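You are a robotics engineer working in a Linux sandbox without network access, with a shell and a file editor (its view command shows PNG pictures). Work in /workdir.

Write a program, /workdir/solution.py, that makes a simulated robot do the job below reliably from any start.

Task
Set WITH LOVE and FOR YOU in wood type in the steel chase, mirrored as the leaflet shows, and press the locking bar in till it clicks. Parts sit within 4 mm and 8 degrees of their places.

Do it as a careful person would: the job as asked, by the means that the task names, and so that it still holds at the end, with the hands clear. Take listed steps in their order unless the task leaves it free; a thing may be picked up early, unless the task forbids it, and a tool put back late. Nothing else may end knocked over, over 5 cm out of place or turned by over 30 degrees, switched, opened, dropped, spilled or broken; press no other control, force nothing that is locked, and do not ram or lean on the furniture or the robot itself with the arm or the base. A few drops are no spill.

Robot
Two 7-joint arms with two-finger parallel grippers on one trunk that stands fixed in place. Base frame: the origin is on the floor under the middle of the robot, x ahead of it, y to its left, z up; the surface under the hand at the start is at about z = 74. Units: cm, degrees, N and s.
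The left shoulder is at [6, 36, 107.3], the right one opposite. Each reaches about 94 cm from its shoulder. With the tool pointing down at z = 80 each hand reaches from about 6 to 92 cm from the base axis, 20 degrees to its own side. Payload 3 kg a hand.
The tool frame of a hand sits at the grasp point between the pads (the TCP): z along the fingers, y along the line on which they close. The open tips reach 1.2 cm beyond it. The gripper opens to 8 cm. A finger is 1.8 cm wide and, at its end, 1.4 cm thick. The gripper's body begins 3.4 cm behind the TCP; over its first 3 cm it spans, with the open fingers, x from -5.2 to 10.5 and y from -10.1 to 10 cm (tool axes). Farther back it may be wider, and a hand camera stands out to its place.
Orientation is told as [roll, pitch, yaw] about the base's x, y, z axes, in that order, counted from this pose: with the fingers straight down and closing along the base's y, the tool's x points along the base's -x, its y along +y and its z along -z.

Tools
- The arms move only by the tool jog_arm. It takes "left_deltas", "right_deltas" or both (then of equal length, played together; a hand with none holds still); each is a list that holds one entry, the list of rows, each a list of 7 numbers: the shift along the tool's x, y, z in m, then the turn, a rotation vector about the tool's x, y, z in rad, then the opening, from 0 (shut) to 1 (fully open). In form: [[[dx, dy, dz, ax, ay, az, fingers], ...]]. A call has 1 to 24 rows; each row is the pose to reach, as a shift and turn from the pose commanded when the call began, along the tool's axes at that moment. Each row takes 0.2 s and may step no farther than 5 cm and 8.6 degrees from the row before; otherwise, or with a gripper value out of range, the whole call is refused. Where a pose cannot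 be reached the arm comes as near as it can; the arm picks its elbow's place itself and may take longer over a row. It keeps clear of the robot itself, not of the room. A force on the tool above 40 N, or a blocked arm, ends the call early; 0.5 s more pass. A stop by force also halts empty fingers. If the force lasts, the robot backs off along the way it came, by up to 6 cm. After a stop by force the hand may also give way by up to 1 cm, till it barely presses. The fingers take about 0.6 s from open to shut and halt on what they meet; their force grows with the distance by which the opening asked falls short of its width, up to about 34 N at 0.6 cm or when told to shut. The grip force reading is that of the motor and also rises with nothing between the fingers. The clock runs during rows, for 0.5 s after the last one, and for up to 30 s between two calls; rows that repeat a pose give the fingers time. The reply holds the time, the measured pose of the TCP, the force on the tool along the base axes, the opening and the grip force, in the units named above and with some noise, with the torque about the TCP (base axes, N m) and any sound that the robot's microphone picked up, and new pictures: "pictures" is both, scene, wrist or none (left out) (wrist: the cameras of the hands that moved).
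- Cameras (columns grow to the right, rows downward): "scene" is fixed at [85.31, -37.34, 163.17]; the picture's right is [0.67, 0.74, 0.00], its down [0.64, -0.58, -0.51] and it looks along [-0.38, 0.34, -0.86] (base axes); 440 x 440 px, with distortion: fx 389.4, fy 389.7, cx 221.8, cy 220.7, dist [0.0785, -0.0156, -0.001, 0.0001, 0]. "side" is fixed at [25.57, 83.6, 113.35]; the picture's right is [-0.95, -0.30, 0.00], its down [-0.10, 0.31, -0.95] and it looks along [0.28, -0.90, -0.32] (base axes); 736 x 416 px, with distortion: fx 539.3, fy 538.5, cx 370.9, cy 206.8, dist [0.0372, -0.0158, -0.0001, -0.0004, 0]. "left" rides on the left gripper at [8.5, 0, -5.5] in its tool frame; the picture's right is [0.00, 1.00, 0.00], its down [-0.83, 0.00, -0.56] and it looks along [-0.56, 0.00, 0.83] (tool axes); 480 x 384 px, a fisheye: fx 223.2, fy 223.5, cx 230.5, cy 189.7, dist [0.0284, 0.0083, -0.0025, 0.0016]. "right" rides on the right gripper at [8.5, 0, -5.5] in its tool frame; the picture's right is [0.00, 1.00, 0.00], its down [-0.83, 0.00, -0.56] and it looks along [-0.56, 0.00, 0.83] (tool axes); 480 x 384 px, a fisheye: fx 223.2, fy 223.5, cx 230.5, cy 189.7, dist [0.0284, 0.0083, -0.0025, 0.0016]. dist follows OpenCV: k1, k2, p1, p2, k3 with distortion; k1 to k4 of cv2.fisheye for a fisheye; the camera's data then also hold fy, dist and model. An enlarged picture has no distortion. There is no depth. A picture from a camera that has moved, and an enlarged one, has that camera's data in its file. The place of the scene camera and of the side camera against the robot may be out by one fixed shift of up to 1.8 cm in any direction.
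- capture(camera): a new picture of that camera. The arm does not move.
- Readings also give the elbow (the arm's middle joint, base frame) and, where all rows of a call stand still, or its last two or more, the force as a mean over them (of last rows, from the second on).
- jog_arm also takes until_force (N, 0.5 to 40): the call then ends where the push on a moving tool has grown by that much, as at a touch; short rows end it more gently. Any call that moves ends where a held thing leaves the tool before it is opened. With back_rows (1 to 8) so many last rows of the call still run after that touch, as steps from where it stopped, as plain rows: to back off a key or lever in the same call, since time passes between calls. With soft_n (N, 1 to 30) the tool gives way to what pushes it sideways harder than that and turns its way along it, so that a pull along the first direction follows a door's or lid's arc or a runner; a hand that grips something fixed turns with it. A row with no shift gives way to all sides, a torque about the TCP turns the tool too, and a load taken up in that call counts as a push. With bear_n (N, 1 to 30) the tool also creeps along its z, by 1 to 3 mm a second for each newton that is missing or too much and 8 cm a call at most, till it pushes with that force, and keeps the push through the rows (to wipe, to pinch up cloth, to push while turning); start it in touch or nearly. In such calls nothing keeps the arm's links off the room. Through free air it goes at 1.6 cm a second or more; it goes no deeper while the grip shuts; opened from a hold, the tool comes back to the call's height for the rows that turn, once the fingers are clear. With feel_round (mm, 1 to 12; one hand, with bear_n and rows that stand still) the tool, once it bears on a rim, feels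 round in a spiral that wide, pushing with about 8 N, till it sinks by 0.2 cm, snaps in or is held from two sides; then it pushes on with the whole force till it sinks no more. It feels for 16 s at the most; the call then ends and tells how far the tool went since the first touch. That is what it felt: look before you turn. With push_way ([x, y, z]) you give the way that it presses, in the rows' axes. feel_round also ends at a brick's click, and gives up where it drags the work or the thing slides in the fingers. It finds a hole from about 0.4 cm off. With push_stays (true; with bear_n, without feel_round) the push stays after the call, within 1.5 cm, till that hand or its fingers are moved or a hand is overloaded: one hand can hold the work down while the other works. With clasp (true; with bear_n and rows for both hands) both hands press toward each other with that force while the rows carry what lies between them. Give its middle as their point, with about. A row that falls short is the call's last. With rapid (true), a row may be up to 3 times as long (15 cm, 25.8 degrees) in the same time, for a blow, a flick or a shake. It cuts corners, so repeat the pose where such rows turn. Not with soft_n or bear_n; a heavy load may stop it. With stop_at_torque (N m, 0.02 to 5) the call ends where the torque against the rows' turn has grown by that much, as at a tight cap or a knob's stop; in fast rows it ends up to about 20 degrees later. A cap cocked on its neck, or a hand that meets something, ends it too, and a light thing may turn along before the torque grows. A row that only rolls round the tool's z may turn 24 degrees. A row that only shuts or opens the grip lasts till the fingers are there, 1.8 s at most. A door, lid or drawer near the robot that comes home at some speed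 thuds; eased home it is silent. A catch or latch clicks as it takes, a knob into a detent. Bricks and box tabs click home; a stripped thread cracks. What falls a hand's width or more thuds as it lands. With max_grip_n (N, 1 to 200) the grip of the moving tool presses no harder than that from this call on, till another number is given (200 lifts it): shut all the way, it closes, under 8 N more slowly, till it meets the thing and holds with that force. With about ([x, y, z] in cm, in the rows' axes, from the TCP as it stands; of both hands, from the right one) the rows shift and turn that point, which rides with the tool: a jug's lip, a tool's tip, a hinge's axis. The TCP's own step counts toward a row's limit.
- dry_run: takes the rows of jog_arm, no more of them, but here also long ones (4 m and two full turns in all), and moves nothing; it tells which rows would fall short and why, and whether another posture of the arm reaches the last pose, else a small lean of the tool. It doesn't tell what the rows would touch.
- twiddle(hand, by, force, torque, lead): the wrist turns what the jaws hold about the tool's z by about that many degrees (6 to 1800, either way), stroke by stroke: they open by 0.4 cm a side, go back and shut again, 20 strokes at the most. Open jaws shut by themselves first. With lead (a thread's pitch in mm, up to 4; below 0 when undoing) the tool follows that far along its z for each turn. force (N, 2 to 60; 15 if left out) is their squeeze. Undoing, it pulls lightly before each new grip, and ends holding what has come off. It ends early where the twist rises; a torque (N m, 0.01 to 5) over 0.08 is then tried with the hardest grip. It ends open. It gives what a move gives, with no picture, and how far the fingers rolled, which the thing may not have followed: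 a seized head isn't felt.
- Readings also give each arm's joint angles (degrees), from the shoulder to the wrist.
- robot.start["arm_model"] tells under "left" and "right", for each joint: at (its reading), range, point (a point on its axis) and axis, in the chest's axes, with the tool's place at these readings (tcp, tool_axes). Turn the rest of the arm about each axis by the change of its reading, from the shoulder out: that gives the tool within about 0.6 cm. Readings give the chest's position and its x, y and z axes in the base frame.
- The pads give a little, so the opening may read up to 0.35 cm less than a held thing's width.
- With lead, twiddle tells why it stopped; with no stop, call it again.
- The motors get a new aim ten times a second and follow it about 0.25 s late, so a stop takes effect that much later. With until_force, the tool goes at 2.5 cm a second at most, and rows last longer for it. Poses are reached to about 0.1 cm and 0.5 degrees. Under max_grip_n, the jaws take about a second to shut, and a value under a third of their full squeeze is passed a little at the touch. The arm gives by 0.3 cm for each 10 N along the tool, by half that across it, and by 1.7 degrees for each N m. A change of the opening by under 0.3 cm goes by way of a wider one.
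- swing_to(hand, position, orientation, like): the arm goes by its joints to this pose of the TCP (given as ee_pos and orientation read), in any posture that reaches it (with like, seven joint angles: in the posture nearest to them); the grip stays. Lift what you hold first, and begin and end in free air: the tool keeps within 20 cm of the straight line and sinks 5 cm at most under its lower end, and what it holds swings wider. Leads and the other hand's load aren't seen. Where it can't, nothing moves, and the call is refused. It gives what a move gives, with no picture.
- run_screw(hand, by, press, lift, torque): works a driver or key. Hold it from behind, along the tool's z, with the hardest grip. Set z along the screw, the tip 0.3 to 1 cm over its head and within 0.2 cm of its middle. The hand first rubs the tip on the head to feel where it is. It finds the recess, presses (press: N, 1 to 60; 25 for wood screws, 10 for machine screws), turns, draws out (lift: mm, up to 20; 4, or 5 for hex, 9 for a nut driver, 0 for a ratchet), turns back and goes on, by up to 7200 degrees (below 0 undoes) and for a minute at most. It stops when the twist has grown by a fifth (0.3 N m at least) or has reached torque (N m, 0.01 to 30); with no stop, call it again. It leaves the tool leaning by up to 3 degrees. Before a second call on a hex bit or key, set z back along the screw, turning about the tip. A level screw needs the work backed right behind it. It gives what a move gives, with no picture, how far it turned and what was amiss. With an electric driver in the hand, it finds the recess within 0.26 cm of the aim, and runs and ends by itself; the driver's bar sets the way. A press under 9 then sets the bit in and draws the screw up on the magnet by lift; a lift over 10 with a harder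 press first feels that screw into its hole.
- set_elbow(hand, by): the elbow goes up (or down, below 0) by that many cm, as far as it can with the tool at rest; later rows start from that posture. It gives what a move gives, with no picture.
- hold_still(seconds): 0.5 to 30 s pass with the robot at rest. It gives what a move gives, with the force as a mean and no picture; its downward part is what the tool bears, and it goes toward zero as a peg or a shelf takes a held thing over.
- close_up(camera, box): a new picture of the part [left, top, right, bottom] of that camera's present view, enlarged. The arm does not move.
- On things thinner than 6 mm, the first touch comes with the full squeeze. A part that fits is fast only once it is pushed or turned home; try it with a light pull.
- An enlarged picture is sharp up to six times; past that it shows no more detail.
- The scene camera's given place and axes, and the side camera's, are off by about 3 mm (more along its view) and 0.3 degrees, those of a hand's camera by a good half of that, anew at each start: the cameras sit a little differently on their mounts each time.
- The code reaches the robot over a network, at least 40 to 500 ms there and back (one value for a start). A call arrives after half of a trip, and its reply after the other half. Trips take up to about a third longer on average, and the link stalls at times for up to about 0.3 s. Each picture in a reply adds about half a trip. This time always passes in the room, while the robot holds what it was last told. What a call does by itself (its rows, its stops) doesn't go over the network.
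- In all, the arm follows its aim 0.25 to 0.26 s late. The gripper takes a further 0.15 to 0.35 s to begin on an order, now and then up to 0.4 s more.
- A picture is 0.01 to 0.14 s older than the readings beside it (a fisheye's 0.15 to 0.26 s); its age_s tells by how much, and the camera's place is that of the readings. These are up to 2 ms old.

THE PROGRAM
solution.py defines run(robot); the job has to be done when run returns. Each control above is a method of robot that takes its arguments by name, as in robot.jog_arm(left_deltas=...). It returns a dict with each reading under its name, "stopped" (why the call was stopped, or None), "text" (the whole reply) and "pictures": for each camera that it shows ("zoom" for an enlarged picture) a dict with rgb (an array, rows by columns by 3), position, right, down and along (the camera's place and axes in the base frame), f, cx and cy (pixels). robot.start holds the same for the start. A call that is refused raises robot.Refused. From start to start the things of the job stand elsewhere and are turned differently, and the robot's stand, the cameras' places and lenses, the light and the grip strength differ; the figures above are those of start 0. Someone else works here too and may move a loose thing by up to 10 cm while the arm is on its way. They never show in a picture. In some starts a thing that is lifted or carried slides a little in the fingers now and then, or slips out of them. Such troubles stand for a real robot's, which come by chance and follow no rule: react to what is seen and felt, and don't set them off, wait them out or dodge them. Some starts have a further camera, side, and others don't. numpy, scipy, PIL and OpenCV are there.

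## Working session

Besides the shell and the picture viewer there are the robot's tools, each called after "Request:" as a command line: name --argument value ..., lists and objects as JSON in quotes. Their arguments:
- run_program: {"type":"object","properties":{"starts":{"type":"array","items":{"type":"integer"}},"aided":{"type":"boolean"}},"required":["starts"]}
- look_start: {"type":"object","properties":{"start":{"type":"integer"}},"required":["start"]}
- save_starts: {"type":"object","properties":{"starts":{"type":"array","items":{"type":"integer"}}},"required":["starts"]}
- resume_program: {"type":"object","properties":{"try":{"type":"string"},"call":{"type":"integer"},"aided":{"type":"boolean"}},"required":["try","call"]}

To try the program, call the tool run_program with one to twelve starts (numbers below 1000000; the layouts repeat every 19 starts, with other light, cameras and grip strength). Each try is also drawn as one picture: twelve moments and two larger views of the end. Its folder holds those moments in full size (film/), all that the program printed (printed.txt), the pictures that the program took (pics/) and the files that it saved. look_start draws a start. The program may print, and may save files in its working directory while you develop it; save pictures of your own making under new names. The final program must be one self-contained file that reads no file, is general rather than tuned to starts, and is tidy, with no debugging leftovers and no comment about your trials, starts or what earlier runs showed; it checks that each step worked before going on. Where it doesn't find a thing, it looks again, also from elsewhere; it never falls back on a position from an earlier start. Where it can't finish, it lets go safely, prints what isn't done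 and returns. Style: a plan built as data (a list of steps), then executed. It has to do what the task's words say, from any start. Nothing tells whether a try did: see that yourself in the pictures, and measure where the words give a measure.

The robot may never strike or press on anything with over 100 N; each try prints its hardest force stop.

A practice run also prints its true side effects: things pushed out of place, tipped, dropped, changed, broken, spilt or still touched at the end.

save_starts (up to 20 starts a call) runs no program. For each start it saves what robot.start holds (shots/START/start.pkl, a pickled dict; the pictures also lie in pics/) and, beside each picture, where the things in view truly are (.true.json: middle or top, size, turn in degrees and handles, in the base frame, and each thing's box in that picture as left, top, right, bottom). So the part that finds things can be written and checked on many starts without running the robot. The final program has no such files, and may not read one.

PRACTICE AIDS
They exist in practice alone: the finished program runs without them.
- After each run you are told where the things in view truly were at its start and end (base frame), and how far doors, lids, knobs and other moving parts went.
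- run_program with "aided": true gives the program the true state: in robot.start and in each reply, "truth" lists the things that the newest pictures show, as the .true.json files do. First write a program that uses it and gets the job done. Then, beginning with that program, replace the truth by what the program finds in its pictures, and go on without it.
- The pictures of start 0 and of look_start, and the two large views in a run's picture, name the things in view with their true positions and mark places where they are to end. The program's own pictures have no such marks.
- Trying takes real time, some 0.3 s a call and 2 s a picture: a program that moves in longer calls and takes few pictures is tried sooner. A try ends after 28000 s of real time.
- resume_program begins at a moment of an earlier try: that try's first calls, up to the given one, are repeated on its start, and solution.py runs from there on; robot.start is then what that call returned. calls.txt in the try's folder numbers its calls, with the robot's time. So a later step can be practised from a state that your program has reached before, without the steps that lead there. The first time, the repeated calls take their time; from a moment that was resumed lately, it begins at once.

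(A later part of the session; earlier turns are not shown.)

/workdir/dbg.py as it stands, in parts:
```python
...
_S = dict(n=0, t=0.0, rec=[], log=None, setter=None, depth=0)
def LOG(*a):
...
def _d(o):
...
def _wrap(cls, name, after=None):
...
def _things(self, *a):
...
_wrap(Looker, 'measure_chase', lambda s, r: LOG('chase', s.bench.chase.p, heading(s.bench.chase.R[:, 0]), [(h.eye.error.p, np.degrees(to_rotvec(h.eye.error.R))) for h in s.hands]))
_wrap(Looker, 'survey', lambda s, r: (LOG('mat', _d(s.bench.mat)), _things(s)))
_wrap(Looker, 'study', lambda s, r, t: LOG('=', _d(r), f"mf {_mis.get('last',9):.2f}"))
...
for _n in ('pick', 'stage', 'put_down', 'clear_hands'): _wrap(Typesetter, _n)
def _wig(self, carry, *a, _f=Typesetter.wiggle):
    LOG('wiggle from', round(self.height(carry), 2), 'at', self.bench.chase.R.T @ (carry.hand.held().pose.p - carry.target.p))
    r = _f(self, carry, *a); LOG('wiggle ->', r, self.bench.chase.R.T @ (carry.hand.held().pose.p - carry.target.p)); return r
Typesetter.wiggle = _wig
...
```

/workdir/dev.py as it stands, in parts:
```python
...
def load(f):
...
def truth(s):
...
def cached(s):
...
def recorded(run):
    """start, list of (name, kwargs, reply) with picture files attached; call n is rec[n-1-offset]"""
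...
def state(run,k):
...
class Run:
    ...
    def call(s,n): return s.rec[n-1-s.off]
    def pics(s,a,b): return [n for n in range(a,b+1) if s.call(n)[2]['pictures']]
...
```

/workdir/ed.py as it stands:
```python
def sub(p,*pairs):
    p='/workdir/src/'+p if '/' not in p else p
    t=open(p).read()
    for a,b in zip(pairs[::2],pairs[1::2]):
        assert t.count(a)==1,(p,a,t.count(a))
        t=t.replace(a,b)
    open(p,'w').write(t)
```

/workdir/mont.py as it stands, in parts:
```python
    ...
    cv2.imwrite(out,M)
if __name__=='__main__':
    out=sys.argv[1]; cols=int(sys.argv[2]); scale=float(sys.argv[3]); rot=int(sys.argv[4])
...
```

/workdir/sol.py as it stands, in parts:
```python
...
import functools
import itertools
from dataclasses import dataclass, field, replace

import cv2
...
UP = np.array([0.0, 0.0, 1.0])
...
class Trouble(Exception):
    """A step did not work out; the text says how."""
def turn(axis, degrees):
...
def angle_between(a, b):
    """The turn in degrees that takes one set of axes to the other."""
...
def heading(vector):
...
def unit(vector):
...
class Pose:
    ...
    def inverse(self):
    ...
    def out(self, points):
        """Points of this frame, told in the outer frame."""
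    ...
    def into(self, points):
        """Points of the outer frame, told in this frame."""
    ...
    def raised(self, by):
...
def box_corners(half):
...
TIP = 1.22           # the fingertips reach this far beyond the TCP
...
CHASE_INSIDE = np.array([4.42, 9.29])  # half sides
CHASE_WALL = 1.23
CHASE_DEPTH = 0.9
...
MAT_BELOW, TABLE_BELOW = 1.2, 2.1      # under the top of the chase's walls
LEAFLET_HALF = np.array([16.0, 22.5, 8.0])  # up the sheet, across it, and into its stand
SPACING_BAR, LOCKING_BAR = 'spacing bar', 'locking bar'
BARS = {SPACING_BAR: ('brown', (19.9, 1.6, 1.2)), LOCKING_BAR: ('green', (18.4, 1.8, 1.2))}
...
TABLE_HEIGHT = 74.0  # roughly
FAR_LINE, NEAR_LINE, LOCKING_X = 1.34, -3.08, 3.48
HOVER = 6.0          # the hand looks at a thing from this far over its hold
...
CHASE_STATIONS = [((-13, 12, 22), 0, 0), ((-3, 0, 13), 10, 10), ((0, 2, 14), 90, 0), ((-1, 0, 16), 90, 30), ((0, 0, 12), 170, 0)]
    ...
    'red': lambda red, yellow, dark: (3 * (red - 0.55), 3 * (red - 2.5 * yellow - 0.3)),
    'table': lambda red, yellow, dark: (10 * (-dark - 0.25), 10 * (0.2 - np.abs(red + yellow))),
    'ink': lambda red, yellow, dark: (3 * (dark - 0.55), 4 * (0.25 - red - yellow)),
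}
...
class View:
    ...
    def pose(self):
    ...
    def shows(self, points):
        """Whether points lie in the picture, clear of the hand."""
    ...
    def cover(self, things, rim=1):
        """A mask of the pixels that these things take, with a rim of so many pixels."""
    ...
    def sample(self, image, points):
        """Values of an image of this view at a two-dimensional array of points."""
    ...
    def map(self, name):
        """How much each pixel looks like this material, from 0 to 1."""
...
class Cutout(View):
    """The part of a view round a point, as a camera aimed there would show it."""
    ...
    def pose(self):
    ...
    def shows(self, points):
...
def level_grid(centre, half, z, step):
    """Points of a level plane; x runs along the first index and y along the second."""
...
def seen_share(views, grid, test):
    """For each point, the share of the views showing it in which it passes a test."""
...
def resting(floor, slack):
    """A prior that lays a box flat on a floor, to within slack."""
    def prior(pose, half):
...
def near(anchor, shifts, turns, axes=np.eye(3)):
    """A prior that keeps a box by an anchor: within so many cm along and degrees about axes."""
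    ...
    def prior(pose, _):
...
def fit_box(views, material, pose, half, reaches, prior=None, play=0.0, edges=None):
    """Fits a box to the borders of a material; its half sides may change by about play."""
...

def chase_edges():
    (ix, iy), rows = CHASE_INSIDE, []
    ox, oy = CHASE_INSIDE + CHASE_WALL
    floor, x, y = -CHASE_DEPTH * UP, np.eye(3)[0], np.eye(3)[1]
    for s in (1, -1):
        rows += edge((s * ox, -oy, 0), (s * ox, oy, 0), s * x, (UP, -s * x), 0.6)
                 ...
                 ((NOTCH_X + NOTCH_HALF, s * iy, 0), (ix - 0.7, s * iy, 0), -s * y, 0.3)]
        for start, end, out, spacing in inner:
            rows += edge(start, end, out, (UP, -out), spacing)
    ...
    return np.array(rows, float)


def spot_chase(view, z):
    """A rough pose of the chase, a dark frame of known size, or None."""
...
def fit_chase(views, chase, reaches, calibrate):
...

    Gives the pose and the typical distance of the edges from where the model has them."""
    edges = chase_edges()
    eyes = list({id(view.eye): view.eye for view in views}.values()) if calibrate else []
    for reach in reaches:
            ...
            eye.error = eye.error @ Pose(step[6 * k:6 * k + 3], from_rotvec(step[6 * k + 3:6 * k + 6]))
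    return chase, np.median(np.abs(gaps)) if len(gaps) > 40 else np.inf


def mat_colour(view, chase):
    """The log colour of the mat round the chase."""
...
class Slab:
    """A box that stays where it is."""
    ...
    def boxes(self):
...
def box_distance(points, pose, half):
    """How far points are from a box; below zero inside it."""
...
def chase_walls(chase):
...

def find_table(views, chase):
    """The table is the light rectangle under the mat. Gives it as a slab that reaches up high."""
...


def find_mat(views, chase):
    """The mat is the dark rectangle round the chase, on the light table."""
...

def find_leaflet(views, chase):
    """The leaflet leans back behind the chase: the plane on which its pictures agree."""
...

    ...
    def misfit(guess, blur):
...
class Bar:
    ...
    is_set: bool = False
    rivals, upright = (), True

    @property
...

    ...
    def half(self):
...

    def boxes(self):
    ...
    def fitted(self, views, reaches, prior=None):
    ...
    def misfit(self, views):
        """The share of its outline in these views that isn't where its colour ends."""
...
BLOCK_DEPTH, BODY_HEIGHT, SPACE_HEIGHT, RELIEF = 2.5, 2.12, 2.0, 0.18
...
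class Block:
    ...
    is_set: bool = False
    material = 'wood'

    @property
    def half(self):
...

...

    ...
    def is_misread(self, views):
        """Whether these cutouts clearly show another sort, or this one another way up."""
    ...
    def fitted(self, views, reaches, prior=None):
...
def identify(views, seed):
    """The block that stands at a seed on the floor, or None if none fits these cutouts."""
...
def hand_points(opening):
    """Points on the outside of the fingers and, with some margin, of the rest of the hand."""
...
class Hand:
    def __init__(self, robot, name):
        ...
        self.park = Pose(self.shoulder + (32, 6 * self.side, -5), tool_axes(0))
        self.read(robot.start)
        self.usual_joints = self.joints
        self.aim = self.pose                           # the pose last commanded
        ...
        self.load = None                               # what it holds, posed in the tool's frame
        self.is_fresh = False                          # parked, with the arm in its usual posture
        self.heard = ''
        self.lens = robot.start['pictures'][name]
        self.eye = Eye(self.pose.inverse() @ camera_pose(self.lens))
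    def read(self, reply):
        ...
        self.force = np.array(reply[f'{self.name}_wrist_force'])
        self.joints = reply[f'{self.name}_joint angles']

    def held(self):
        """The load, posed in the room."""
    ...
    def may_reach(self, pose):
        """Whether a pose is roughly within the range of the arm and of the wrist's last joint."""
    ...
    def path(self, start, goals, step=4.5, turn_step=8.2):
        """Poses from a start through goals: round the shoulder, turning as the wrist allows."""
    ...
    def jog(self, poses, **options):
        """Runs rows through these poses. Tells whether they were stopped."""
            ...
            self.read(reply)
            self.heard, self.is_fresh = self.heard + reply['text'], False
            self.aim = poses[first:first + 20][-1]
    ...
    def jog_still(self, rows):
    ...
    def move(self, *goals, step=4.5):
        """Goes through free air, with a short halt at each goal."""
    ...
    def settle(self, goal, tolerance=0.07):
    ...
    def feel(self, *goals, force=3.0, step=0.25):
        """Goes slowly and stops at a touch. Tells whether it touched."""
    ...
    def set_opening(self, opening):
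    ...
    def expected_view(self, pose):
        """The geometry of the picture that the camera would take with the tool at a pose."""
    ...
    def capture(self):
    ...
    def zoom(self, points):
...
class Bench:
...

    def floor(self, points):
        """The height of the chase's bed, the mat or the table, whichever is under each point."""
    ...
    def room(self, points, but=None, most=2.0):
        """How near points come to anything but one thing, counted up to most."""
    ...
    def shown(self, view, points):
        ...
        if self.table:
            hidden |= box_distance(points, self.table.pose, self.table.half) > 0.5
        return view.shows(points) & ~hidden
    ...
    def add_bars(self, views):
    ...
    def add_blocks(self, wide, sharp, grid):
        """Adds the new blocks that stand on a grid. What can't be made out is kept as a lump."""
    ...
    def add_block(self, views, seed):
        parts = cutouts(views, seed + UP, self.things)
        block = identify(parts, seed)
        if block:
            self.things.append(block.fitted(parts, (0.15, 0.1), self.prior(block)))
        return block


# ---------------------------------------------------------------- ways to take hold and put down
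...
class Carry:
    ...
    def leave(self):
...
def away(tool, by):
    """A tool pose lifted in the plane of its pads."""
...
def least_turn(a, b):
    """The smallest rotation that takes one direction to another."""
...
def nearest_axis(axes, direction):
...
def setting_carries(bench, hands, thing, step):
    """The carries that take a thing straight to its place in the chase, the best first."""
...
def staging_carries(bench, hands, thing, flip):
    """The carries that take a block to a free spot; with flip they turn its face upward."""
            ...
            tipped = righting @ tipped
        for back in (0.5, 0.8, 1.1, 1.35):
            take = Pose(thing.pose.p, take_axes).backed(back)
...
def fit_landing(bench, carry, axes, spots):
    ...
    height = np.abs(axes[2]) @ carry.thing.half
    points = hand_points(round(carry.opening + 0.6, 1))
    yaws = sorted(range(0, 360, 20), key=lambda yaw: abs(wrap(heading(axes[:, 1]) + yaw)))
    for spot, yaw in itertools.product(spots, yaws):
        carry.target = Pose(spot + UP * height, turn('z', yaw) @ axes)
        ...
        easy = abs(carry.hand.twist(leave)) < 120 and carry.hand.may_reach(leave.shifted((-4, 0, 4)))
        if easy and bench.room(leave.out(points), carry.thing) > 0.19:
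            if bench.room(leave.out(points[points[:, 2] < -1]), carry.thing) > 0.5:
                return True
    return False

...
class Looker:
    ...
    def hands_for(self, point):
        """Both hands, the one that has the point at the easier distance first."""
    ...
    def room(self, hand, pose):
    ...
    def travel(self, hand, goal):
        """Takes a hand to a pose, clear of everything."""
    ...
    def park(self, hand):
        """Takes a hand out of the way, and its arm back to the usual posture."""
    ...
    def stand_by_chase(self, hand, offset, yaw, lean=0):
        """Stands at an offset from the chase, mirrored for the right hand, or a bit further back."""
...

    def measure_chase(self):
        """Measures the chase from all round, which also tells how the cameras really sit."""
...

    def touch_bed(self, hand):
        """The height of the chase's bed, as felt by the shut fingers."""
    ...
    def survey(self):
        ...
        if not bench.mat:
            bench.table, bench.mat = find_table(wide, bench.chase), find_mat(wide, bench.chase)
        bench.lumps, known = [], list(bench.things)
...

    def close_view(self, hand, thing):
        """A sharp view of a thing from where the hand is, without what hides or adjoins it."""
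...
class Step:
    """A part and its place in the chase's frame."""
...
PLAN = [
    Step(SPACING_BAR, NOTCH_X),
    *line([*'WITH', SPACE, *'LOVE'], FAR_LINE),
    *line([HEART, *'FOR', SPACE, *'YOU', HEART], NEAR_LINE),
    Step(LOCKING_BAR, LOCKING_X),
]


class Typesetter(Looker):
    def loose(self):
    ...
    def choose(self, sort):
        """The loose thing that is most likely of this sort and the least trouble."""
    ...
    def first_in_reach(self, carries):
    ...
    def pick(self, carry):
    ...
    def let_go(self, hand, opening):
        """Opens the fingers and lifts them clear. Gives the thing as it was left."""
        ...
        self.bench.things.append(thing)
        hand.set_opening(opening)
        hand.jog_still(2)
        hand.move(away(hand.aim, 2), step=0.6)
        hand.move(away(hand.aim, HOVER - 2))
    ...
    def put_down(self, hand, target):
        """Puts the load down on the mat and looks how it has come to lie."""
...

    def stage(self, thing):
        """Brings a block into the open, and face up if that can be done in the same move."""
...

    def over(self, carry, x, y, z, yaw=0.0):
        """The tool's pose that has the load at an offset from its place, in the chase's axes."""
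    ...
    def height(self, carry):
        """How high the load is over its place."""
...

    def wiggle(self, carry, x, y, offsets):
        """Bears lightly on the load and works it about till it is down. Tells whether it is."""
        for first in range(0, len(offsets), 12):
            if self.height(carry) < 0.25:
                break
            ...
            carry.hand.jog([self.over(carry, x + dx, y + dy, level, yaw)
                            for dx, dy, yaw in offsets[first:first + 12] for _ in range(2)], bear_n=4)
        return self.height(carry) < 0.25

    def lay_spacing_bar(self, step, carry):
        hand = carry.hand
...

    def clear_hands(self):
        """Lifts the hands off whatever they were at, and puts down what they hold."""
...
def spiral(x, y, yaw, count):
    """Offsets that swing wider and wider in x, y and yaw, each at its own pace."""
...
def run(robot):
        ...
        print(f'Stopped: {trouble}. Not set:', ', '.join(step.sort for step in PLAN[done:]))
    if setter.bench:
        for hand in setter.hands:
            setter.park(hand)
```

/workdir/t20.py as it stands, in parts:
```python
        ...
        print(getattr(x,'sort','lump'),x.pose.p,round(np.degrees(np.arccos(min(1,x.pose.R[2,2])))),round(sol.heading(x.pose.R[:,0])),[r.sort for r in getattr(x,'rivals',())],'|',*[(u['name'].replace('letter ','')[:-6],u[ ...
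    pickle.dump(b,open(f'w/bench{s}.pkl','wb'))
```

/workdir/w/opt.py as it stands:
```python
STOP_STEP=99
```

View /workdir/w/a.png

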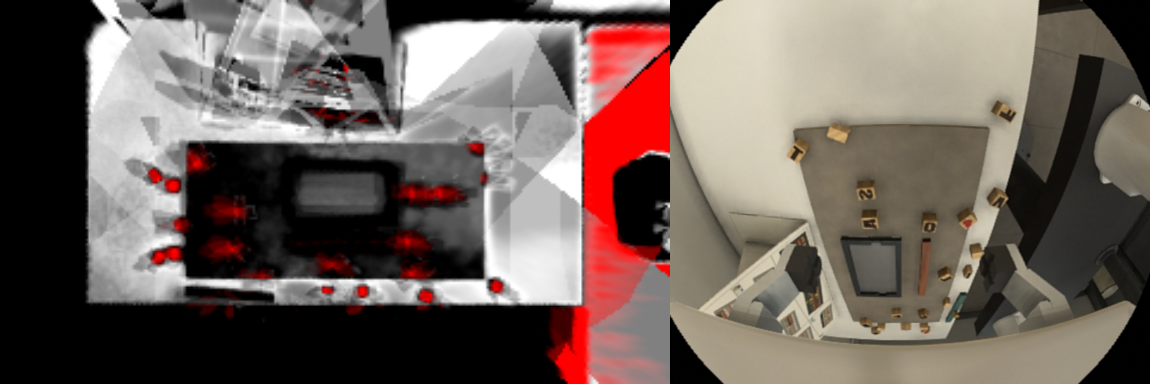

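```bash
cd /workdir && export OMP_NUM_THREADS=1 && python3 - <<'E'
from dev import *
r=Run('011_start2'); rep=r.call(1532)[2]; print({k:v for k,v in rep.items() if not k.startswith(('left','right','chest','text'))})
E
cat > e.py <<'E'
from ed import sub
import re
t=open('src/f_bench.py').read()
a,b=t.index('def find_table('),t.index('def find_leaflet(')
t=t[:a]+'''def find_mat_and_table(views, chase):
    """Outward from the chase it gets light where the mat ends, and dark where the table does."""
    local = level_grid((0, 0), (40, 70), -TABLE_BELOW, 0.25)
    grid = chase.out(local)
    light = seen_share(views, grid, lambda view: view.sample(
        view.map('dark') * (view.map('wood') - 1), grid))
    mat, table = np.zeros((2, 2, 3)) + [(0, 0, -TABLE_BELOW), (0, 0, -MAT_BELOW)]
    for k, (end, way) in itertools.product((0, 1), enumerate((-1, 1))):
        band = np.abs(local[..., 1 - k].mean(k)) < CHASE_INSIDE[1 - k] + 5
        places = local[..., k].mean(1 - k)[::way]
        beyond = places * way > CHASE_INSIDE[k] + 2
        places, levels = places[beyond], np.median(light.compress(band, 1 - k), 1 - k)[::way][beyond]
        inner, outer = levels[:-8], levels[8:]
        rim = np.argmax(outer - inner > 0.6 * np.max(outer - inner)) + 2
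        ended = outer[rim:] < (inner[rim] + outer[rim]) / 2
        mat[end, k], table[end, k] = places[rim + 4], places[rim + 8 + ended.argmax()]
    table[1] = 50, table[1, 1], 50  # the leaflet hides the far edge
    mat, table = ((chase @ Pose((low + high) / 2), (high - low) / 2) for low, high in (mat, table))
    mat = fit_box(views, 'dark', *mat, (1.5, 1.0, 0.5), resting(chase.p[2] - TABLE_BELOW, 1e-3),
                  np.array([1, 1, 0]))
    return Slab(*mat), Slab(*table)


'''+t[b:]
open('src/f_bench.py','w').write(t)
sub('c_view.py',"""    'table': lambda red, yellow, dark: (10 * (-dark - 0.25), 10 * (0.2 - np.abs(red + yellow))),
""","")
sub('d_chase.py',"def chase_edges():\n","def chase_edges(with_inside):\n","        for start, end, out, spacing in inner:","        for start, end, out, spacing in inner * with_inside:",
"    edges = chase_edges()\n","    edges = chase_edges(with_inside=calibrate)\n",
"if len(gaps) > 40 else","if len(gaps) > 25 else")
sub('i_bench.py','''        block = identify(parts, seed)
        if block:
            self.things.append(block.fitted(parts, (0.15, 0.1), self.prior(block)))
        return block
''','''        block = identify(parts, seed)
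        if not block or np.any(np.abs(block.pose.p - seed - UP * 1.3) > (2.5, 2.5, 1.6)):
            return False
        self.things.append(block.fitted(parts, (0.15, 0.1), self.prior(block)))
        return True
''',
'''    def floor(self, points):''','''    def move_chase(self, chase):
        """Takes note that the chase has moved, with what is set in it."""
        for thing in self.things:
            if thing.is_set:
                thing.pose = chase @ self.chase.inverse() @ thing.pose
        self.chase = chase

    def floor(self, points):''')
t=open('src/k_work.py').read()
a,b=t.index('    def measure_chase('),t.index('    def touch_bed(')
t=t[:a]+'''    def chase_views(self, hand):
        """Views of the chase from all round."""
        views, corners = [], box_corners(np.r_[CHASE_INSIDE + CHASE_WALL + 1, 0])
        for station in CHASE_STATIONS:
            if self.stand_by_chase(hand, *station):
                if not views:
                    view = hand.capture()
                    self.bench.move_chase(spot_chase(view, self.bench.chase.p[2]) or self.bench.chase)
                    if not self.bench.mat:
                        hand.eye.tint = mat_colour(view, self.bench.chase)
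                views.append(hand.zoom(self.bench.chase.out(corners)))
        if not views:
            raise Trouble('the chase is out of sight')
        return views

    def measure_chase(self):
        """Measures the chase with both hands, which also tells how their cameras really sit."""
        bench, views = self.bench, self.chase_views(self.right) + self.chase_views(self.left)
        bench.chase, _ = fit_chase(views, bench.chase, (1.2, 0.8, 0.6), False)
        chase = bench.chase.raised(self.touch_bed(self.left) + CHASE_DEPTH - bench.chase.p[2])
        bench.chase, error = fit_chase(views, chase, (0.6, 0.5, 0.3, 0.2, 0.12, 0.1, 0.1), True)
        if error > 0.06:
            raise Trouble('the chase could not be measured')

    def follow_chase(self, hand):
        """Looks whether the chase is still where it was, and if not measures it anew."""
        was = self.bench.chase
        seen, error = fit_chase([hand.capture()], was, (0.6, 0.4, 0.25, 0.2), False)
        if error > 0.08 or np.linalg.norm(seen.p - was.p) > 0.2 or angle_between(seen.R, was.R) > 1:
            views = self.chase_views(hand)
            seen, error = fit_chase(views, self.bench.chase, (1.2, 0.8, 0.5, 0.3, 0.2, 0.12), False)
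            self.bench.move_chase(seen if error < 0.06 else was)
            if error >= 0.06:
                raise Trouble('the chase could not be measured')

'''+t[b:]
a=t.index('    def close_view(')
t=t[:a]+'''    def close_views(self, hand, thing):
        """Sharp views of a thing from where the hand is, without what hides or adjoins it."""
        if thing.sort in BARS:
            parts = thing.pose.out(np.outer((-1, 0, 1), (thing.half[0] - 2, 0, 0)))
            return [hand.zoom(part + box_corners(np.array([2.8, 2.8, 1.0])))
                    for part in parts[hand.expected_view(hand.pose).shows(parts)]]
        view = hand.zoom(thing.pose.out(box_corners(thing.half + 1.2)))
        part, others = Cutout(view, thing.pose.p, 3.0), self.bench.others(thing)
        toward = unit((view.pose.p - thing.pose.p) * (1, 1, 0))
        probes = thing.pose.p + np.outer((0.2, -0.2), toward)
        nearer = [other for other in others + chase_walls(self.bench.chase)[:4]
                  if np.subtract(*box_distance(probes, *other.boxes()[0])) < 0.1]
        own = cv2.erode(part.cover([thing], 0), np.ones((7, 7)))
        part.usable &= (part.cover(nearer) == 0) & (part.cover(others) <= own)
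        return [part]

    def confirm(self, hand, thing):
        """Measures a thing again from close by. Tells whether it is what it was taken for."""
        views = self.close_views(hand, thing)
        found = views and thing.fitted(views, (0.7, 0.5, 0.3, 0.15, 0.1), self.bench.prior(thing))
        if not found or found.misfit(views) > thing.most_misfit:
            self.bench.things.remove(thing)
            raise Trouble(f'the {thing.sort} is not where it was')
        thing.pose = found.pose
        return thing.sort in BARS or thing.is_studied or not found.is_misread(views)

    def look_in_hand(self, hand):
        """Measures how the load sits between the pads."""
        held = hand.held()
        views, axes = self.close_views(hand, held), hand.pose.R
        spin = {LOCKING_BAR: 5, SPACING_BAR: 0.3}.get(held.sort, 0.1)
        guesses = [held.fitted(views, (0.4, 0.2, 0.1, 0.1),
                               near(held.pose, (0.3, 0.02, 0.05), (0.1, 1, spin), axes))]
        if guesses[0].misfit(views) > 0.4 * held.most_misfit:
            for x, z, tilt in itertools.product((-0.5, 0.5), (0, 0.6), (-12, 0, 12)):
                slid = Pose(held.pose.p + axes @ (x, 0, z), axes @ turn('y', tilt) @ axes.T @ held.pose.R)
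                guesses.append(replace(held, pose=slid).fitted(
                    views, (0.6, 0.4, 0.2, 0.1, 0.1), near(slid, (1, 0.02, 1), (0.1, 15, spin), axes)))
        best = min(guesses, key=lambda guess: guess.misfit(views) / held.most_misfit
                   - 0.15 * (guess is guesses[0]))
        if best.misfit(views) > held.most_misfit:
            raise Trouble(f'the {held.sort} does not sit as expected in the fingers')
        hand.load.pose = hand.pose.inverse() @ best.pose
'''
open('src/k_work.py','w').write(t)
sub('k_work.py',"bench.table, bench.mat = find_table(wide, bench.chase), find_mat(wide, bench.chase)","bench.mat, bench.table = find_mat_and_table(wide, bench.chase)")
sub('f_bench.py',"    rivals, upright = (), True\n","    rivals, upright, most_misfit = (), True, 0.45\n")
sub('g_type.py',"    material = 'wood'\n","    material, most_misfit = 'wood', 0.2\n")
sub('h_hand.py',"self.heard = ''\n","self.heard = None                              # the last sound\n",
"self.heard, self.is_fresh = self.heard + reply['text'], False","self.is_fresh = False",
"        self.joints = reply[f'{self.name}_joint angles']\n","        self.joints = reply[f'{self.name}_joint angles']\n        self.heard = (re.findall('click|snap|pop', reply.get('text', '')) or [self.heard])[-1]\n",
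"        self.read(robot.start)\n","        self.heard = None                              # the last sound of a catch\n        self.read(robot.start)\n")
sub('h_hand.py',"        self.heard = None                              # the last sound\n","")
sub('a_base.py',"import itertools\n","import itertools\nimport re\n")
sub('j_ways.py',"for back in (0.5, 0.8, 1.1, 1.35):","for back in (0.5, 0.8, 1.1, 1.35, np.abs(in_hand[2]) @ thing.half + TIP - 0.55)[:5 - flip]:",
'''        if easy and bench.room(leave.out(points), carry.thing) > 0.19:
            if bench.room(leave.out(points[points[:, 2] < -1]), carry.thing) > 0.5:
                return True
''','''        if easy and all(bench.room(part, carry.thing) > wanted for part, wanted in (
                (leave.out(points), 0.19), (leave.out(points[points[:, 2] < -1]), 0.5),
                (carry.target.out(spine) * (1, 1, 0) + UP * (spot[2] + 2), 1.95))):
            return True
''',
"    points = hand_points(round(carry.opening + 0.6, 1))\n","    points = hand_points(round(carry.opening + 0.6, 1))\n    spine = np.linspace(-1, 1, 15)[:, None] * (carry.thing.half[0], 0, 0)\n")
t=open('src/l_set.py').read()
a,b=t.index('    def stage('),t.index('    def over(')
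t=t[:a]+'''    def way_to_stage(self, block):
        """A carry that brings a block into the open, and face up if that can be done as well."""
        hands = self.hands_for(block.pose.p)
        sure_of_face = all(rival.pose.R[:, 2] @ block.pose.R[:, 2] > 0.8 for rival in block.rivals)
        for flip in (True, False):
            if not flip or not block.upright and (sure_of_face or block.is_staged):
                carry = self.first_in_reach(staging_carries(self.bench, hands, block, flip))
                if carry:
                    return carry
        return None

    def stage(self, thing):
        """Brings a block into the open; if it is hemmed in, or a bar, one of its neighbours."""
        def distance(other):
            return np.linalg.norm(other.pose.p - thing.pose.p)

        for block in sorted(self.loose(), key=distance):
            if block.sort in WANTED and distance(block) < 7 and (block is thing or not block.is_staged):
                carry = self.way_to_stage(block)
                if carry:
                    if self.pick(carry):
                        self.put_down(carry.hand, carry.target)
                    return
        raise Trouble(f'there is no way to take hold of the {thing.sort}')

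    def fetch(self, step):
        """Gets the part of a step into a hand, held so that it can go in."""
        for _ in range(8):
            thing = self.choose(step.sort)
            carry = thing.sort == step.sort and self.first_in_reach(
                setting_carries(self.bench, self.hands_for(thing.pose.p), thing, step))
            if not carry:
                self.stage(thing)
            elif self.pick(carry):
                return carry
        raise Trouble(f'the {step.sort} could not be taken up the right way')

'''+t[b:]
a,b=t.index('    def lay_spacing_bar('),t.index('    def clear_hands(')
t=t[:a]+'''    def bring_over(self, carry, aside):
        """Brings the load near its place, and measures it and the chase from there."""
        place = self.bench.chase.inverse() @ carry.target
        self.travel(carry.hand, self.over(carry, aside, 0, 4.5))
        self.look_in_hand(carry.hand)
        self.follow_chase(carry.hand)
        carry.target = self.bench.chase @ place
        if np.linalg.norm(carry.hand.aim.p - self.over(carry, aside, 0, 4.5).p) > 2:
            self.travel(carry.hand, self.over(carry, aside, 0, 4.5))

    def check_place(self, carry, thing):
        self.confirm(carry.hand, thing)
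        off = np.linalg.norm(thing.pose.p - carry.target.p)
        if off > 0.35 or angle_between(thing.pose.R, carry.target.R) > 6:
            raise Trouble(f'the {thing.sort} does not sit in its place')
        thing.is_set = True

    def lay_spacing_bar(self, step, carry):
        hand = carry.hand
        self.bring_over(carry, 0)
        hand.settle(self.over(carry, 0, 0, 1.5), 0.04)
        hand.feel(self.over(carry, 0, 0, -0.3), step=0.1)
        if not self.wiggle(carry, 0, 0, spiral(0.25, 0.25, 0.8, 96)):
            raise Trouble(f'the {step.sort} does not go into its notches')
        self.check_place(carry, self.let_go(hand, 3.0))

    def set_block(self, step, carry):
        hand, ledge = carry.hand, CHASE_DEPTH + 0.2
        self.bring_over(carry, 2.8 * np.sign(step.x))
        aside, entry = -0.15 * (step.x < 0), -0.12 if step.ends_line else 0.3
        hand.settle(self.over(carry, aside, 0.3, 2.9))
        if not hand.feel(self.over(carry, aside, 0.3, ledge)):
            hand.move(self.over(carry, 0, entry, ledge), step=0.15)
            hand.feel(self.over(carry, 0, entry, -0.3), step=0.15)
        if not self.wiggle(carry, 0, entry, spiral(0.25, 0.25, 0, 40)):
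            raise Trouble(f'the {step.sort} does not go down into the chase')
        hand.move(self.over(carry, 0, 0, self.height(carry) + 0.04), step=0.1)
        self.check_place(carry, self.let_go(hand, BLOCK_DEPTH + 0.4))

    def lock(self, step, carry):
        """Comes down behind the far line, pushes that home with the bar, and presses the bar in."""
        hand, ledge = carry.hand, CHASE_DEPTH + 0.25
        self.bring_over(carry, 2.0)
        hand.settle(self.over(carry, 2.0, 0, 2.9))
        if hand.feel(self.over(carry, 2.0, 0, ledge)):
            raise Trouble(f'the {step.sort} met something on its way down')
        hand.feel(self.over(carry, -0.15, 0, ledge), force=4, step=0.12)
        hand.settle(self.over(carry, 0, 0, ledge), 0.04)
        hand.heard = None
        hand.feel(self.over(carry, 0, 0, -0.3), step=0.1)
        self.wiggle(carry, 0, 0, spiral(0.15, 0.25, 0.6, 48), depth=0.6)
        for force in (12, 18, 24, 30, 30) * (self.height(carry) < 0.6):
            if hand.heard in (None, 'pop'):
                hand.jog([hand.aim] * 8, bear_n=force)
        if hand.heard in (None, 'pop'):
            raise Trouble(f'the {step.sort} did not click')
        hand.jog([hand.aim] * 4, bear_n=3)
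        self.let_go(hand, 3.5).is_set = True

    def carry_out(self, step):
        actions = {SPACING_BAR: self.lay_spacing_bar, LOCKING_BAR: self.lock}
        actions.get(step.sort, self.set_block)(step, self.fetch(step))

'''+t[b:]
a=t.index('    if setter.bench:\n        for hand')
t=t[:a]+'''    for hand in setter.hands * bool(setter.bench):
        with contextlib.suppress(Trouble, robot.Refused):
            setter.park(hand)
'''
open('src/l_set.py','w').write(t)
sub('l_set.py',"""    def wiggle(self, carry, x, y, offsets):""","""    def wiggle(self, carry, x, y, offsets, depth=0.25):""",
"""        for first in range(0, len(offsets), 12):
            if self.height(carry) < 0.25:""","""        for first in range(0, len(offsets), 8):
            if self.height(carry) < depth:""","offsets[first:first + 12]","offsets[first:first + 8]","        return self.height(carry) < 0.25","        return self.height(carry) < depth",
"""    Step(LOCKING_BAR, LOCKING_X),
]
""","""    Step(LOCKING_BAR, LOCKING_X),
]
WANTED = {step.sort for step in PLAN} - BARS.keys()
""",
"""        hand.set_opening(opening)
        hand.jog_still(2)
        hand.move(away(hand.aim, 2)""","""        hand.set_opening(hand.width - 0.4)
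        hand.set_opening(opening)
        hand.move(away(hand.aim, 2)""")
sub('b_const.py',"-3.08, 3.48","-3.08, 3.4")
sub('/workdir/dbg.py',"def _wig(self, carry, *a, _f=Typesetter.wiggle):","def _wig(self, carry, *a, _f=Typesetter.wiggle, **k):","r = _f(self, carry, *a);","r = _f(self, carry, *a, **k);",
"_wrap(Looker, 'survey', lambda s, r: (LOG('mat', _d(s.bench.mat)), _things(s)))","""_wrap(Looker, 'survey', lambda s, r: (LOG('mat', s.bench.chase.into(s.bench.mat.pose.p), s.bench.mat.half, 'table', s.bench.chase.into(s.bench.table.pose.p), s.bench.table.half), _things(s)))
def _fc(views, chase, reaches, calibrate, _f=fit_chase):
    r = _f(views, chase, reaches, calibrate)
    if _S['setter'].bench.mat: LOG('chase fit', len(views), chase.into(r[0].p), round(heading(r[0].R[:, 0]), 2), round(r[1], 3))
    return r
fit_chase = _fc""")
E
python3 e.py && echo "STOP_STEP=0" > w/opt.py && python3 build.py dbg.py w/opt.py && python3 - <<'E'
from dev import *
from sol import *
def show(s,V,ch):
    m,t=find_mat_and_table(V,ch); print(s,ch.into(m.pose.p).round(2),m.half.round(2),(ch.into(t.pose.p)-t.half).round(1),(ch.into(t.pose.p)+t.half).round(1))
for s in range(10):
    V,ch,E=cached(s); show(s,[v for v in V if v.fisheye is not None and v.tag[0]=='S'],ch)
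for s in (0,2,3):
    r=Run(f'011_start{s}'); ns=[n for n in r.pics(45,120) if r.call(n)[0]=='capture'][:6]
    show(s,[r.view(n) for n in ns],r.bench.chase)
E
```

```text
{'stopped': None, 't': 2203.0, 'heard': 'snap', 'pictures': {}}
0 [-3.96  0.01 -1.65] [14.02 30.96  0.45] [-20.5 -51.8  -2.1] [50. 52. 50.]
1 [-3.98 -0.02 -1.65] [14.   31.03  0.45] [-20.2 -52.   -2.1] [50. 52. 50.]
2 [-0.42 -9.63 -1.65] [10.46 21.48  0.45] [-23.8 -52.   -2.1] [50.  30.8 50. ]
3 [-0.4  -9.52 -1.65] [10.48 21.49  0.45] [-16.  -52.   -2.1] [50.  20.5 50. ]
4 [-3.95 -0.09 -1.65] [14.05 31.    0.45] [-23.5 -52.   -2.1] [50. 52. 50.]
5 [-3.92 -0.04 -1.65] [14.02 30.97  0.45] [-23.5 -52.   -2.1] [50. 52. 50.]
6 [-3.94 -0.01 -1.65] [13.99 30.99  0.45] [-23.5 -51.8  -2.1] [50. 52. 50.]
7 [-4.    0.01 -1.65] [13.98 30.99  0.45] [-23.5 -52.   -2.1] [50.  51.8 50. ]
8 [-3.96  0.01 -1.65] [13.98 31.02  0.45] [-21.  -52.   -2.1] [50. 34. 50.]
9 [-0.38 -0.01 -1.65] [10.43 30.96  0.45] [-23.8 -52.   -2.1] [50. 52. 50.]
0 [-3.95  0.01 -1.65] [13.97 30.98  0.45] [-20.8 -51.8  -2.1] [50. 52. 50.]
2 [-0.45 -9.56 -1.65] [10.5  21.43  0.45] [-23.7 -52.   -2.1] [50.  25.5 50. ]
3 [-0.42 -9.49 -1.65] [10.47 21.44  0.45] [-16.  -51.8  -2.1] [50.  20.2 50. ]
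```

```bash
cd /workdir && export OMP_NUM_THREADS=1 && cat > e.py <<'E'
from ed import sub
t=open('src/f_bench.py').read()
a,b=t.index('def find_mat_and_table('),t.index('def find_leaflet(')
t=t[:a]+'''def find_mat_and_table(views, chase):
    """Outward from the chase it gets light where the mat ends, and dark where the table does."""
    local = level_grid((0, 0), (40, 70), -TABLE_BELOW, 0.25)
    grid, off_chase = chase.out(local), np.max(np.abs(local[..., :2]) - CHASE_INSIDE, axis=-1)
    levels = seen_share(views, grid, lambda view: view.sample(
        view.map('dark') * (view.map('wood') - 1), grid))
    dull = np.median(levels[(off_chase > 3) & (off_chase < 5)])
    light = levels > (dull + np.median(levels[levels > 1.2 * dull])) / 2
    mat, table = np.zeros((2, 2, 3)) + [(0, 0, -TABLE_BELOW), (0, 0, -MAT_BELOW)]
    for k, (end, way) in itertools.product((0, 1), enumerate((-1, 1))):
        band = np.abs(local[..., 1 - k].mean(k)) < (25, 15)[k]
        places = local[..., k].mean(1 - k) * way
        shares = light.compress(band, 1 - k).mean(1 - k)
        rim = places[(places > CHASE_INSIDE[k] + 3) & (shares > 0.35)].min(initial=40)
        mat[end, k] = way * rim
        table[end, k] = way * places[(places > rim + 2) & (shares < 0.1)].min(initial=70)
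    table[1] = 50, table[1, 1], 50  # the leaflet hides the far edge
    mat, table = ((chase @ Pose((low + high) / 2), (high - low) / 2) for low, high in (mat, table))
    mat = fit_box(views, 'dark', *mat, (1.5, 1.0, 0.5), resting(chase.p[2] - TABLE_BELOW, 1e-3),
                  np.array([1, 1, 0]))
    return Slab(*mat), Slab(*table)


'''+t[b:]
open('src/f_bench.py','w').write(t)
sub('h_hand.py',"(re.findall('click|snap|pop', reply.get('text', '')) or [self.heard])[-1]","(re.findall('click|snap|pop', reply.get('heard', '')) or [self.heard])[-1]")
E
python3 e.py && python3 build.py dbg.py w/opt.py && cat > t28.py <<'E'
from dev import *
from sol import *
def show(s,V,ch):
    m,t=find_mat_and_table(V,ch); print(s,ch.into(m.pose.p).round(2),m.half.round(2),(ch.into(t.pose.p)-t.half).round(1),(ch.into(t.pose.p)+t.half).round(1))
for s in range(10):
    V,ch,E=cached(s); show(s,[v for v in V if v.fisheye is not None and v.tag[0]=='S'],ch)
for s in (0,2,3):
    r=Run(f'011_start{s}'); ns=[n for n in r.pics(45,120) if r.call(n)[0]=='capture'][:6]
    show(s,[r.view(n) for n in ns],r.bench.chase)
E
python3 t28.py
```

```text
0 [-3.96  0.01 -1.65] [14.02 30.96  0.45] [-23.5 -52.   -2.1] [50. 52. 50.]
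1 [-3.98 -0.02 -1.65] [14.   31.04  0.45] [-23.5 -52.   -2.1] [50. 52. 50.]
2 [-4.01 -0.03 -1.65] [14.02 31.03  0.45] [-23.5 -52.   -2.1] [50.  51.8 50. ]
3 [-3.95 -0.02 -1.65] [14.03 30.97  0.45] [-23.5 -52.   -2.1] [50.  51.5 50. ]
4 [-3.95 -0.08 -1.65] [14.05 31.    0.45] [-23.5 -52.   -2.1] [50.  51.8 50. ]
5 [-3.92 -0.04 -1.65] [14.02 30.97  0.45] [-23.8 -52.   -2.1] [50.  51.8 50. ]
6 [-3.94 -0.01 -1.65] [13.99 30.99  0.45] [-23.5 -52.   -2.1] [50. 52. 50.]
7 [-3.99  0.01 -1.65] [13.98 30.99  0.45] [-23.5 -52.   -2.1] [50.  51.8 50. ]
8 [-3.96  0.01 -1.65] [13.98 31.02  0.45] [-23.5 -52.   -2.1] [50. 52. 50.]
9 [-3.99 -0.01 -1.65] [14.03 30.94  0.45] [-23.8 -52.   -2.1] [50. 52. 50.]
0 [-3.95  0.01 -1.65] [13.98 30.98  0.45] [-23.5 -51.8  -2.1] [50. 52. 50.]
2 [-4.01  0.03 -1.65] [14.05 30.99  0.45] [-23.5 -52.   -2.1] [50. 52. 50.]
3 [-4.01  0.03 -1.65] [14.02 30.94  0.45] [-23.5 -52.   -2.1] [50. 52. 50.]
```

```bash
cd /workdir && export OMP_NUM_THREADS=1 && cat > plansim.py <<'E'
from dev import *
import sol,sys,time,pickle,os
from sol import *
def sim(bench,st,verbose=True):
    class Rb: start=st
    T=Typesetter(Rb); T.bench=bench; out=[]
    T.reaches=lambda h,g: all(h.may_reach(p) for p in g)
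    T.survey=lambda: None; T.study=lambda t: None
    last={}
    def pick(c):
        bench.things.remove(c.thing); last['c']=c; return True
    def put_down(h,target):
        c=last['c']; t=c.thing; R=least_turn(nearest_axis(target.R,UP),UP)@target.R
        n=Block(t.sort,Pose(np.r_[target.p[:2],bench.chase.p[2]-MAT_BELOW+np.abs(R[2])@t.half],R),is_staged=True); bench.things.append(n)
        lean=lambda p:round(np.degrees(np.arcsin(p.R[2,0])))
        out.append(f"({t.sort}{'' if t.upright else '_'}>{'' if n.upright else '_'} b{c.load.p[2]:.1f}"+(f" {lean(c.take)},{lean(c.leave)})" if lean(c.take) or abs(lean(c.leave))>3 else ')'))
    T.pick=pick; T.put_down=put_down
    for step in PLAN:
        try: c=T.fetch(step)
        except Trouble as e: out.append(f'!!{e}'); continue
        bench.things.append(replace(c.thing,pose=c.target,is_set=True)); out.append(step.sort[:2])
    return out
def bench_of(s):
    f=f'w/bench{s}.pkl'
    if not os.path.exists(f):
        V,ch,E=cached(s); b=Bench(ch); wide=[v for v in V if v.fisheye is not None and v.tag[0]=='S']
        b.mat,b.table=find_mat_and_table(wide,ch)
        b.leaflet=Slab(Pose(ch.p+(15.1 if s!=2 else 12.5,0 if s!=2 else 5,-2.1),turn('y',-60))@Pose(np.array([16,0,0.3-8])),LEAFLET_HALF)
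        b.add_bars(wide); b.add_blocks(wide,[v for v in V if v.fisheye is None],b.grid()); pickle.dump(b,open(f,'wb'))
    return pickle.load(open(f,'rb'))
if __name__=='__main__':
    for a in sys.argv[1:]:
        if '_' in a: b=state(a,0)[1]; b.things=[t for t in b.things if abs(b.chase.into(t.pose.p)[1])<51]; st=recorded(a)[0]
        else: b=bench_of(int(a)); st=pickle.load(open(f'shots/{a}/start.pkl','rb'))
        t=time.time(); n=len(b.things); o=sim(b,st); print(a,n,len(b.lumps),f'{time.time()-t:.0f}s',' '.join(o),flush=True)
E
timeout 550 python3 plansim.py 011_start0 011_start2 011_start3 & timeout 550 python3 plansim.py 1 4 5 6 7 8 9; wait
```

```text
011_start0 22 0 10s sp W (space> b1.7) (I_>_ b1.1 -15,-15) (I_> b1.1 -25,50) I (T> b0.5) T (H> b0.8 0,27) H sp L O V E he F O R (space_>_ b1.1 -30,50) sp Y O (U_>_ b1.8) (U_> b1.4 50,-30) U he lo
011_start2 22 3 0s sp (W> b0.5) W I T H sp L O V (E_> b0.8 -30,50) E he F (O_> b0.8 -30,50) O (R> b0.5) R sp (Y> b0.5) Y (O_> b0.8 50,-30) O U he lo
011_start3 22 0 0s sp W I (T> b0.5) T H sp L O V (E> b0.5) E he F O R sp (Y> b0.5) Y O (U> b0.5) U he lo
1 22 10 0s sp W I T (R> b1.4) !!no H was found sp L O V E he (F> b0.5) F O R (space> b0.5) sp (Y> b0.5) Y (O> b0.5) O U he lo
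4 21 13 0s !!there is no way to take hold of the spacing bar (W> b1.1) W I T H sp L O !!there is no way to take hold of the S (space> b0.5) !!there is no way to take hold of the S (heart> b0.5) he (F> b0.5) F O !!there is no way to take hold of the S sp (Y> b0.5) Y O U he lo
5 21 13 0s sp W I T (H> b0.5) H sp L (O> b0.5) O V E (heart> b0.5) he F O R sp Y O U !!no heart was found lo
6 20 12 1s sp (W> b2.4 15,32) W I T H sp (L> b0.5) L O (R_> b0.8 -30,50) !!no V was found (E> b0.8 0,-17) E he F O R sp !!no Y was found !!no O was found U he lo
7 19 13 1s sp (R_>_ b0.5) (R_> b1.1 -30,50) (L_>_ b0.5) (L_> b0.8 -25,50) !!no W was found I !!no T was found H sp L O V E he !!no F was found O R (space> b0.5) sp (Y> b0.8 0,25) Y !!no O was found !!no U was found he lo
8 21 12 6s sp (W> b0.5) W (T_> b1.1 50,-30) (T_>_ b1.4) (T_> b1.1 50,-30) (R_>_ b2.0 -15,-15) (R_>_ b0.5) (R_> b1.1 -25,50) (O_> b1.1 -30,50) !!no I was found T !!no H was found (space> b1.4 30,30) (space> b0.5) sp L O V (E> b0.5) E he F O R sp (Y> b0.5) Y O (U> b0.5) U he lo
9 21 11 0s sp (W> b0.8 0,-22) W (L_> b0.8 -30,50) (F_> b0.8 -30,50) (R_> b1.4 50,-30) !!no I was found !!no T was found H sp L O V E he F O R sp Y !!no O was found U (heart> b0.5) he lo
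```

```bash
cd /workdir && export OMP_NUM_THREADS=1 && cat t20.py | head -30; python3 - <<'E'
from plansim import *
for s in (1,6):
    b=bench_of(s)
    print([tuple(b.chase.into(l.pose.p)[:2].round().astype(int).tolist()) for l in b.lumps])
    print([(t.sort,*b.chase.into(t.pose.p)[:2].round().astype(int).tolist()) for t in b.things])
    print([(t['name'][-9:-6],*b.chase.into(t['centre'])[:2].round().astype(int).tolist()) for t in truth(s)])
E
```

```text
from dev import *
import sol,time,sys,pickle
np.set_printoptions(precision=2,suppress=True,linewidth=200)
for s in map(int,sys.argv[1:]):
    V,ch,E=cached(s); W=[v for v in V if v.fisheye is not None]; t=time.time()
    b=sol.Bench(ch); b.leaflet=sol.Slab(sol.Pose(ch.p+(15.1,0,-2.1),sol.turn('y',-60))@sol.Pose(np.array([22.5,0,-1.7])),np.array([22.5,23,2]))
    print(len(b.strange_wood(W[1])),time.time()-t)
    b.mat=sol.find_mat(W,ch); b.add_bars(W); print(time.time()-t)
    b.add_blocks(W,[v for v in V if v.tag[0]=='S'],b.grid()); print(time.time()-t)
    for x in b.things+b.lumps:
        T=[u for u in truth(s) if np.linalg.norm(np.array(u['centre'])-x.pose.p)<1]
        print(getattr(x,'sort','lump'),x.pose.p,round(np.degrees(np.arccos(min(1,x.pose.R[2,2])))),round(sol.heading(x.pose.R[:,0])),[r.sort for r in getattr(x,'rivals',())],'|',*[(u['name'].replace('letter ','')[:-6],u['centre'],u['tilt'],u['yaw']) for u in T])
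    pickle.dump(b,open(f'w/bench{s}.pkl','wb'))
[(2, -52), (9, -52), (5, -52), (-1, -52), (12, -52), (-23, -52), (-15, -52), (-20, -52), (-10, -52), (-5, -52)]
[('spacing bar', -21, 1), ('locking bar', -16, 0), ('E', -9, -3), ('space', -11, 9), ('A', 0, -16), ('F', 6, -20), ('S', 0, -21), ('W', -12, 21), ('L', -6, -36), ('T', 3, -31), ('O', -8, 28), ('U', -19, 23), ('space', 14, -25), ('O', 6, 27), ('V', -20, -12), ('O', 13, 26), ('R', 0, 19), ('Y', 6, 18), ('R', 11, 8), ('I', 8, -24), ('heart', -8, -30), ('heart', 5, 36)]
[('aci', -21, 2), ('r w', -12, 21), ('r i', 8, -24), ('r t', 3, -31), ('r h', 11, 8), ('ace', -11, 9), ('r l', -6, -36), ('r o', 6, 28), ('r v', -20, -12), ('r e', -9, -3), ('art', -8, -30), ('r f', 6, -20), ('r o', 13, 26), ('r r', 0, 19), ('ace', 14, -25), ('r y', 6, 18)]
[(-20, 21), (-23, -52), (-15, -52), (-18, -52), (-3, -52), (-11, -52), (-8, -52), (5, -52), (0, -52), (9, -52), (-20, -21), (12, -52)]
[('spacing bar', -10, -1), ('locking bar', -16, 0), ('space', -10, -29), ('W', 11, 14), ('R', -14, 34), ('A', 0, -16), ('I', -20, -4), ('O', -15, 26), ('F', -9, -22), ('O', 1, 23), ('U', -22, 6), ('S', 0, -21), ('H', -9, 18), ('space', 1, -36), ('L', -20, -15), ('E', 9, 32), ('T', 7, -33), ('R', -1, 38), ('heart', -15, 15), ('heart', -10, 25)]
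[('aci', -10, -1), ('r w', 11, 14), ('r i', -20, -4), ('r t', 7, -33), ('r h', -9, 18), ('ace', -10, -29), ('r l', -20, -15), ('r o', -15, 26), ('r v', -20, -21), ('r e', 9, 32), ('art', -15, 15), ('r f', -9, -22), ('r o', -14, 34), ('r r', -1, 38), ('ace', 1, -36), ('r y', -21, 21)]
```

```bash
cd /workdir && export OMP_NUM_THREADS=1 && cat > e.py <<'E'
from ed import sub
sub('i_bench.py',"self.table.half) > 0.5","self.table.half) > -1")
sub('f_bench.py',"table[1] = 50, table[1, 1], 50  # the leaflet hides the far edge","table[0, 2], table[1] = -50, (50, table[1, 1], 50)  # the leaflet hides the far edge")
sub('l_set.py',"if block.sort in WANTED and distance(block) < 7 and (block is thing or not block.is_staged):","in_the_way = block.sort in WANTED and distance(block) < 7 and not block.is_staged\n            if in_the_way or block is thing and block.sort not in BARS:")
E
python3 e.py && echo "STOP_STEP=99" > w/opt.py && python3 build.py dbg.py w/opt.py && python3 -c "import solution" && python3 -m pyflakes sol.py 2>/dev/null | head
```

```text
(no output)
```

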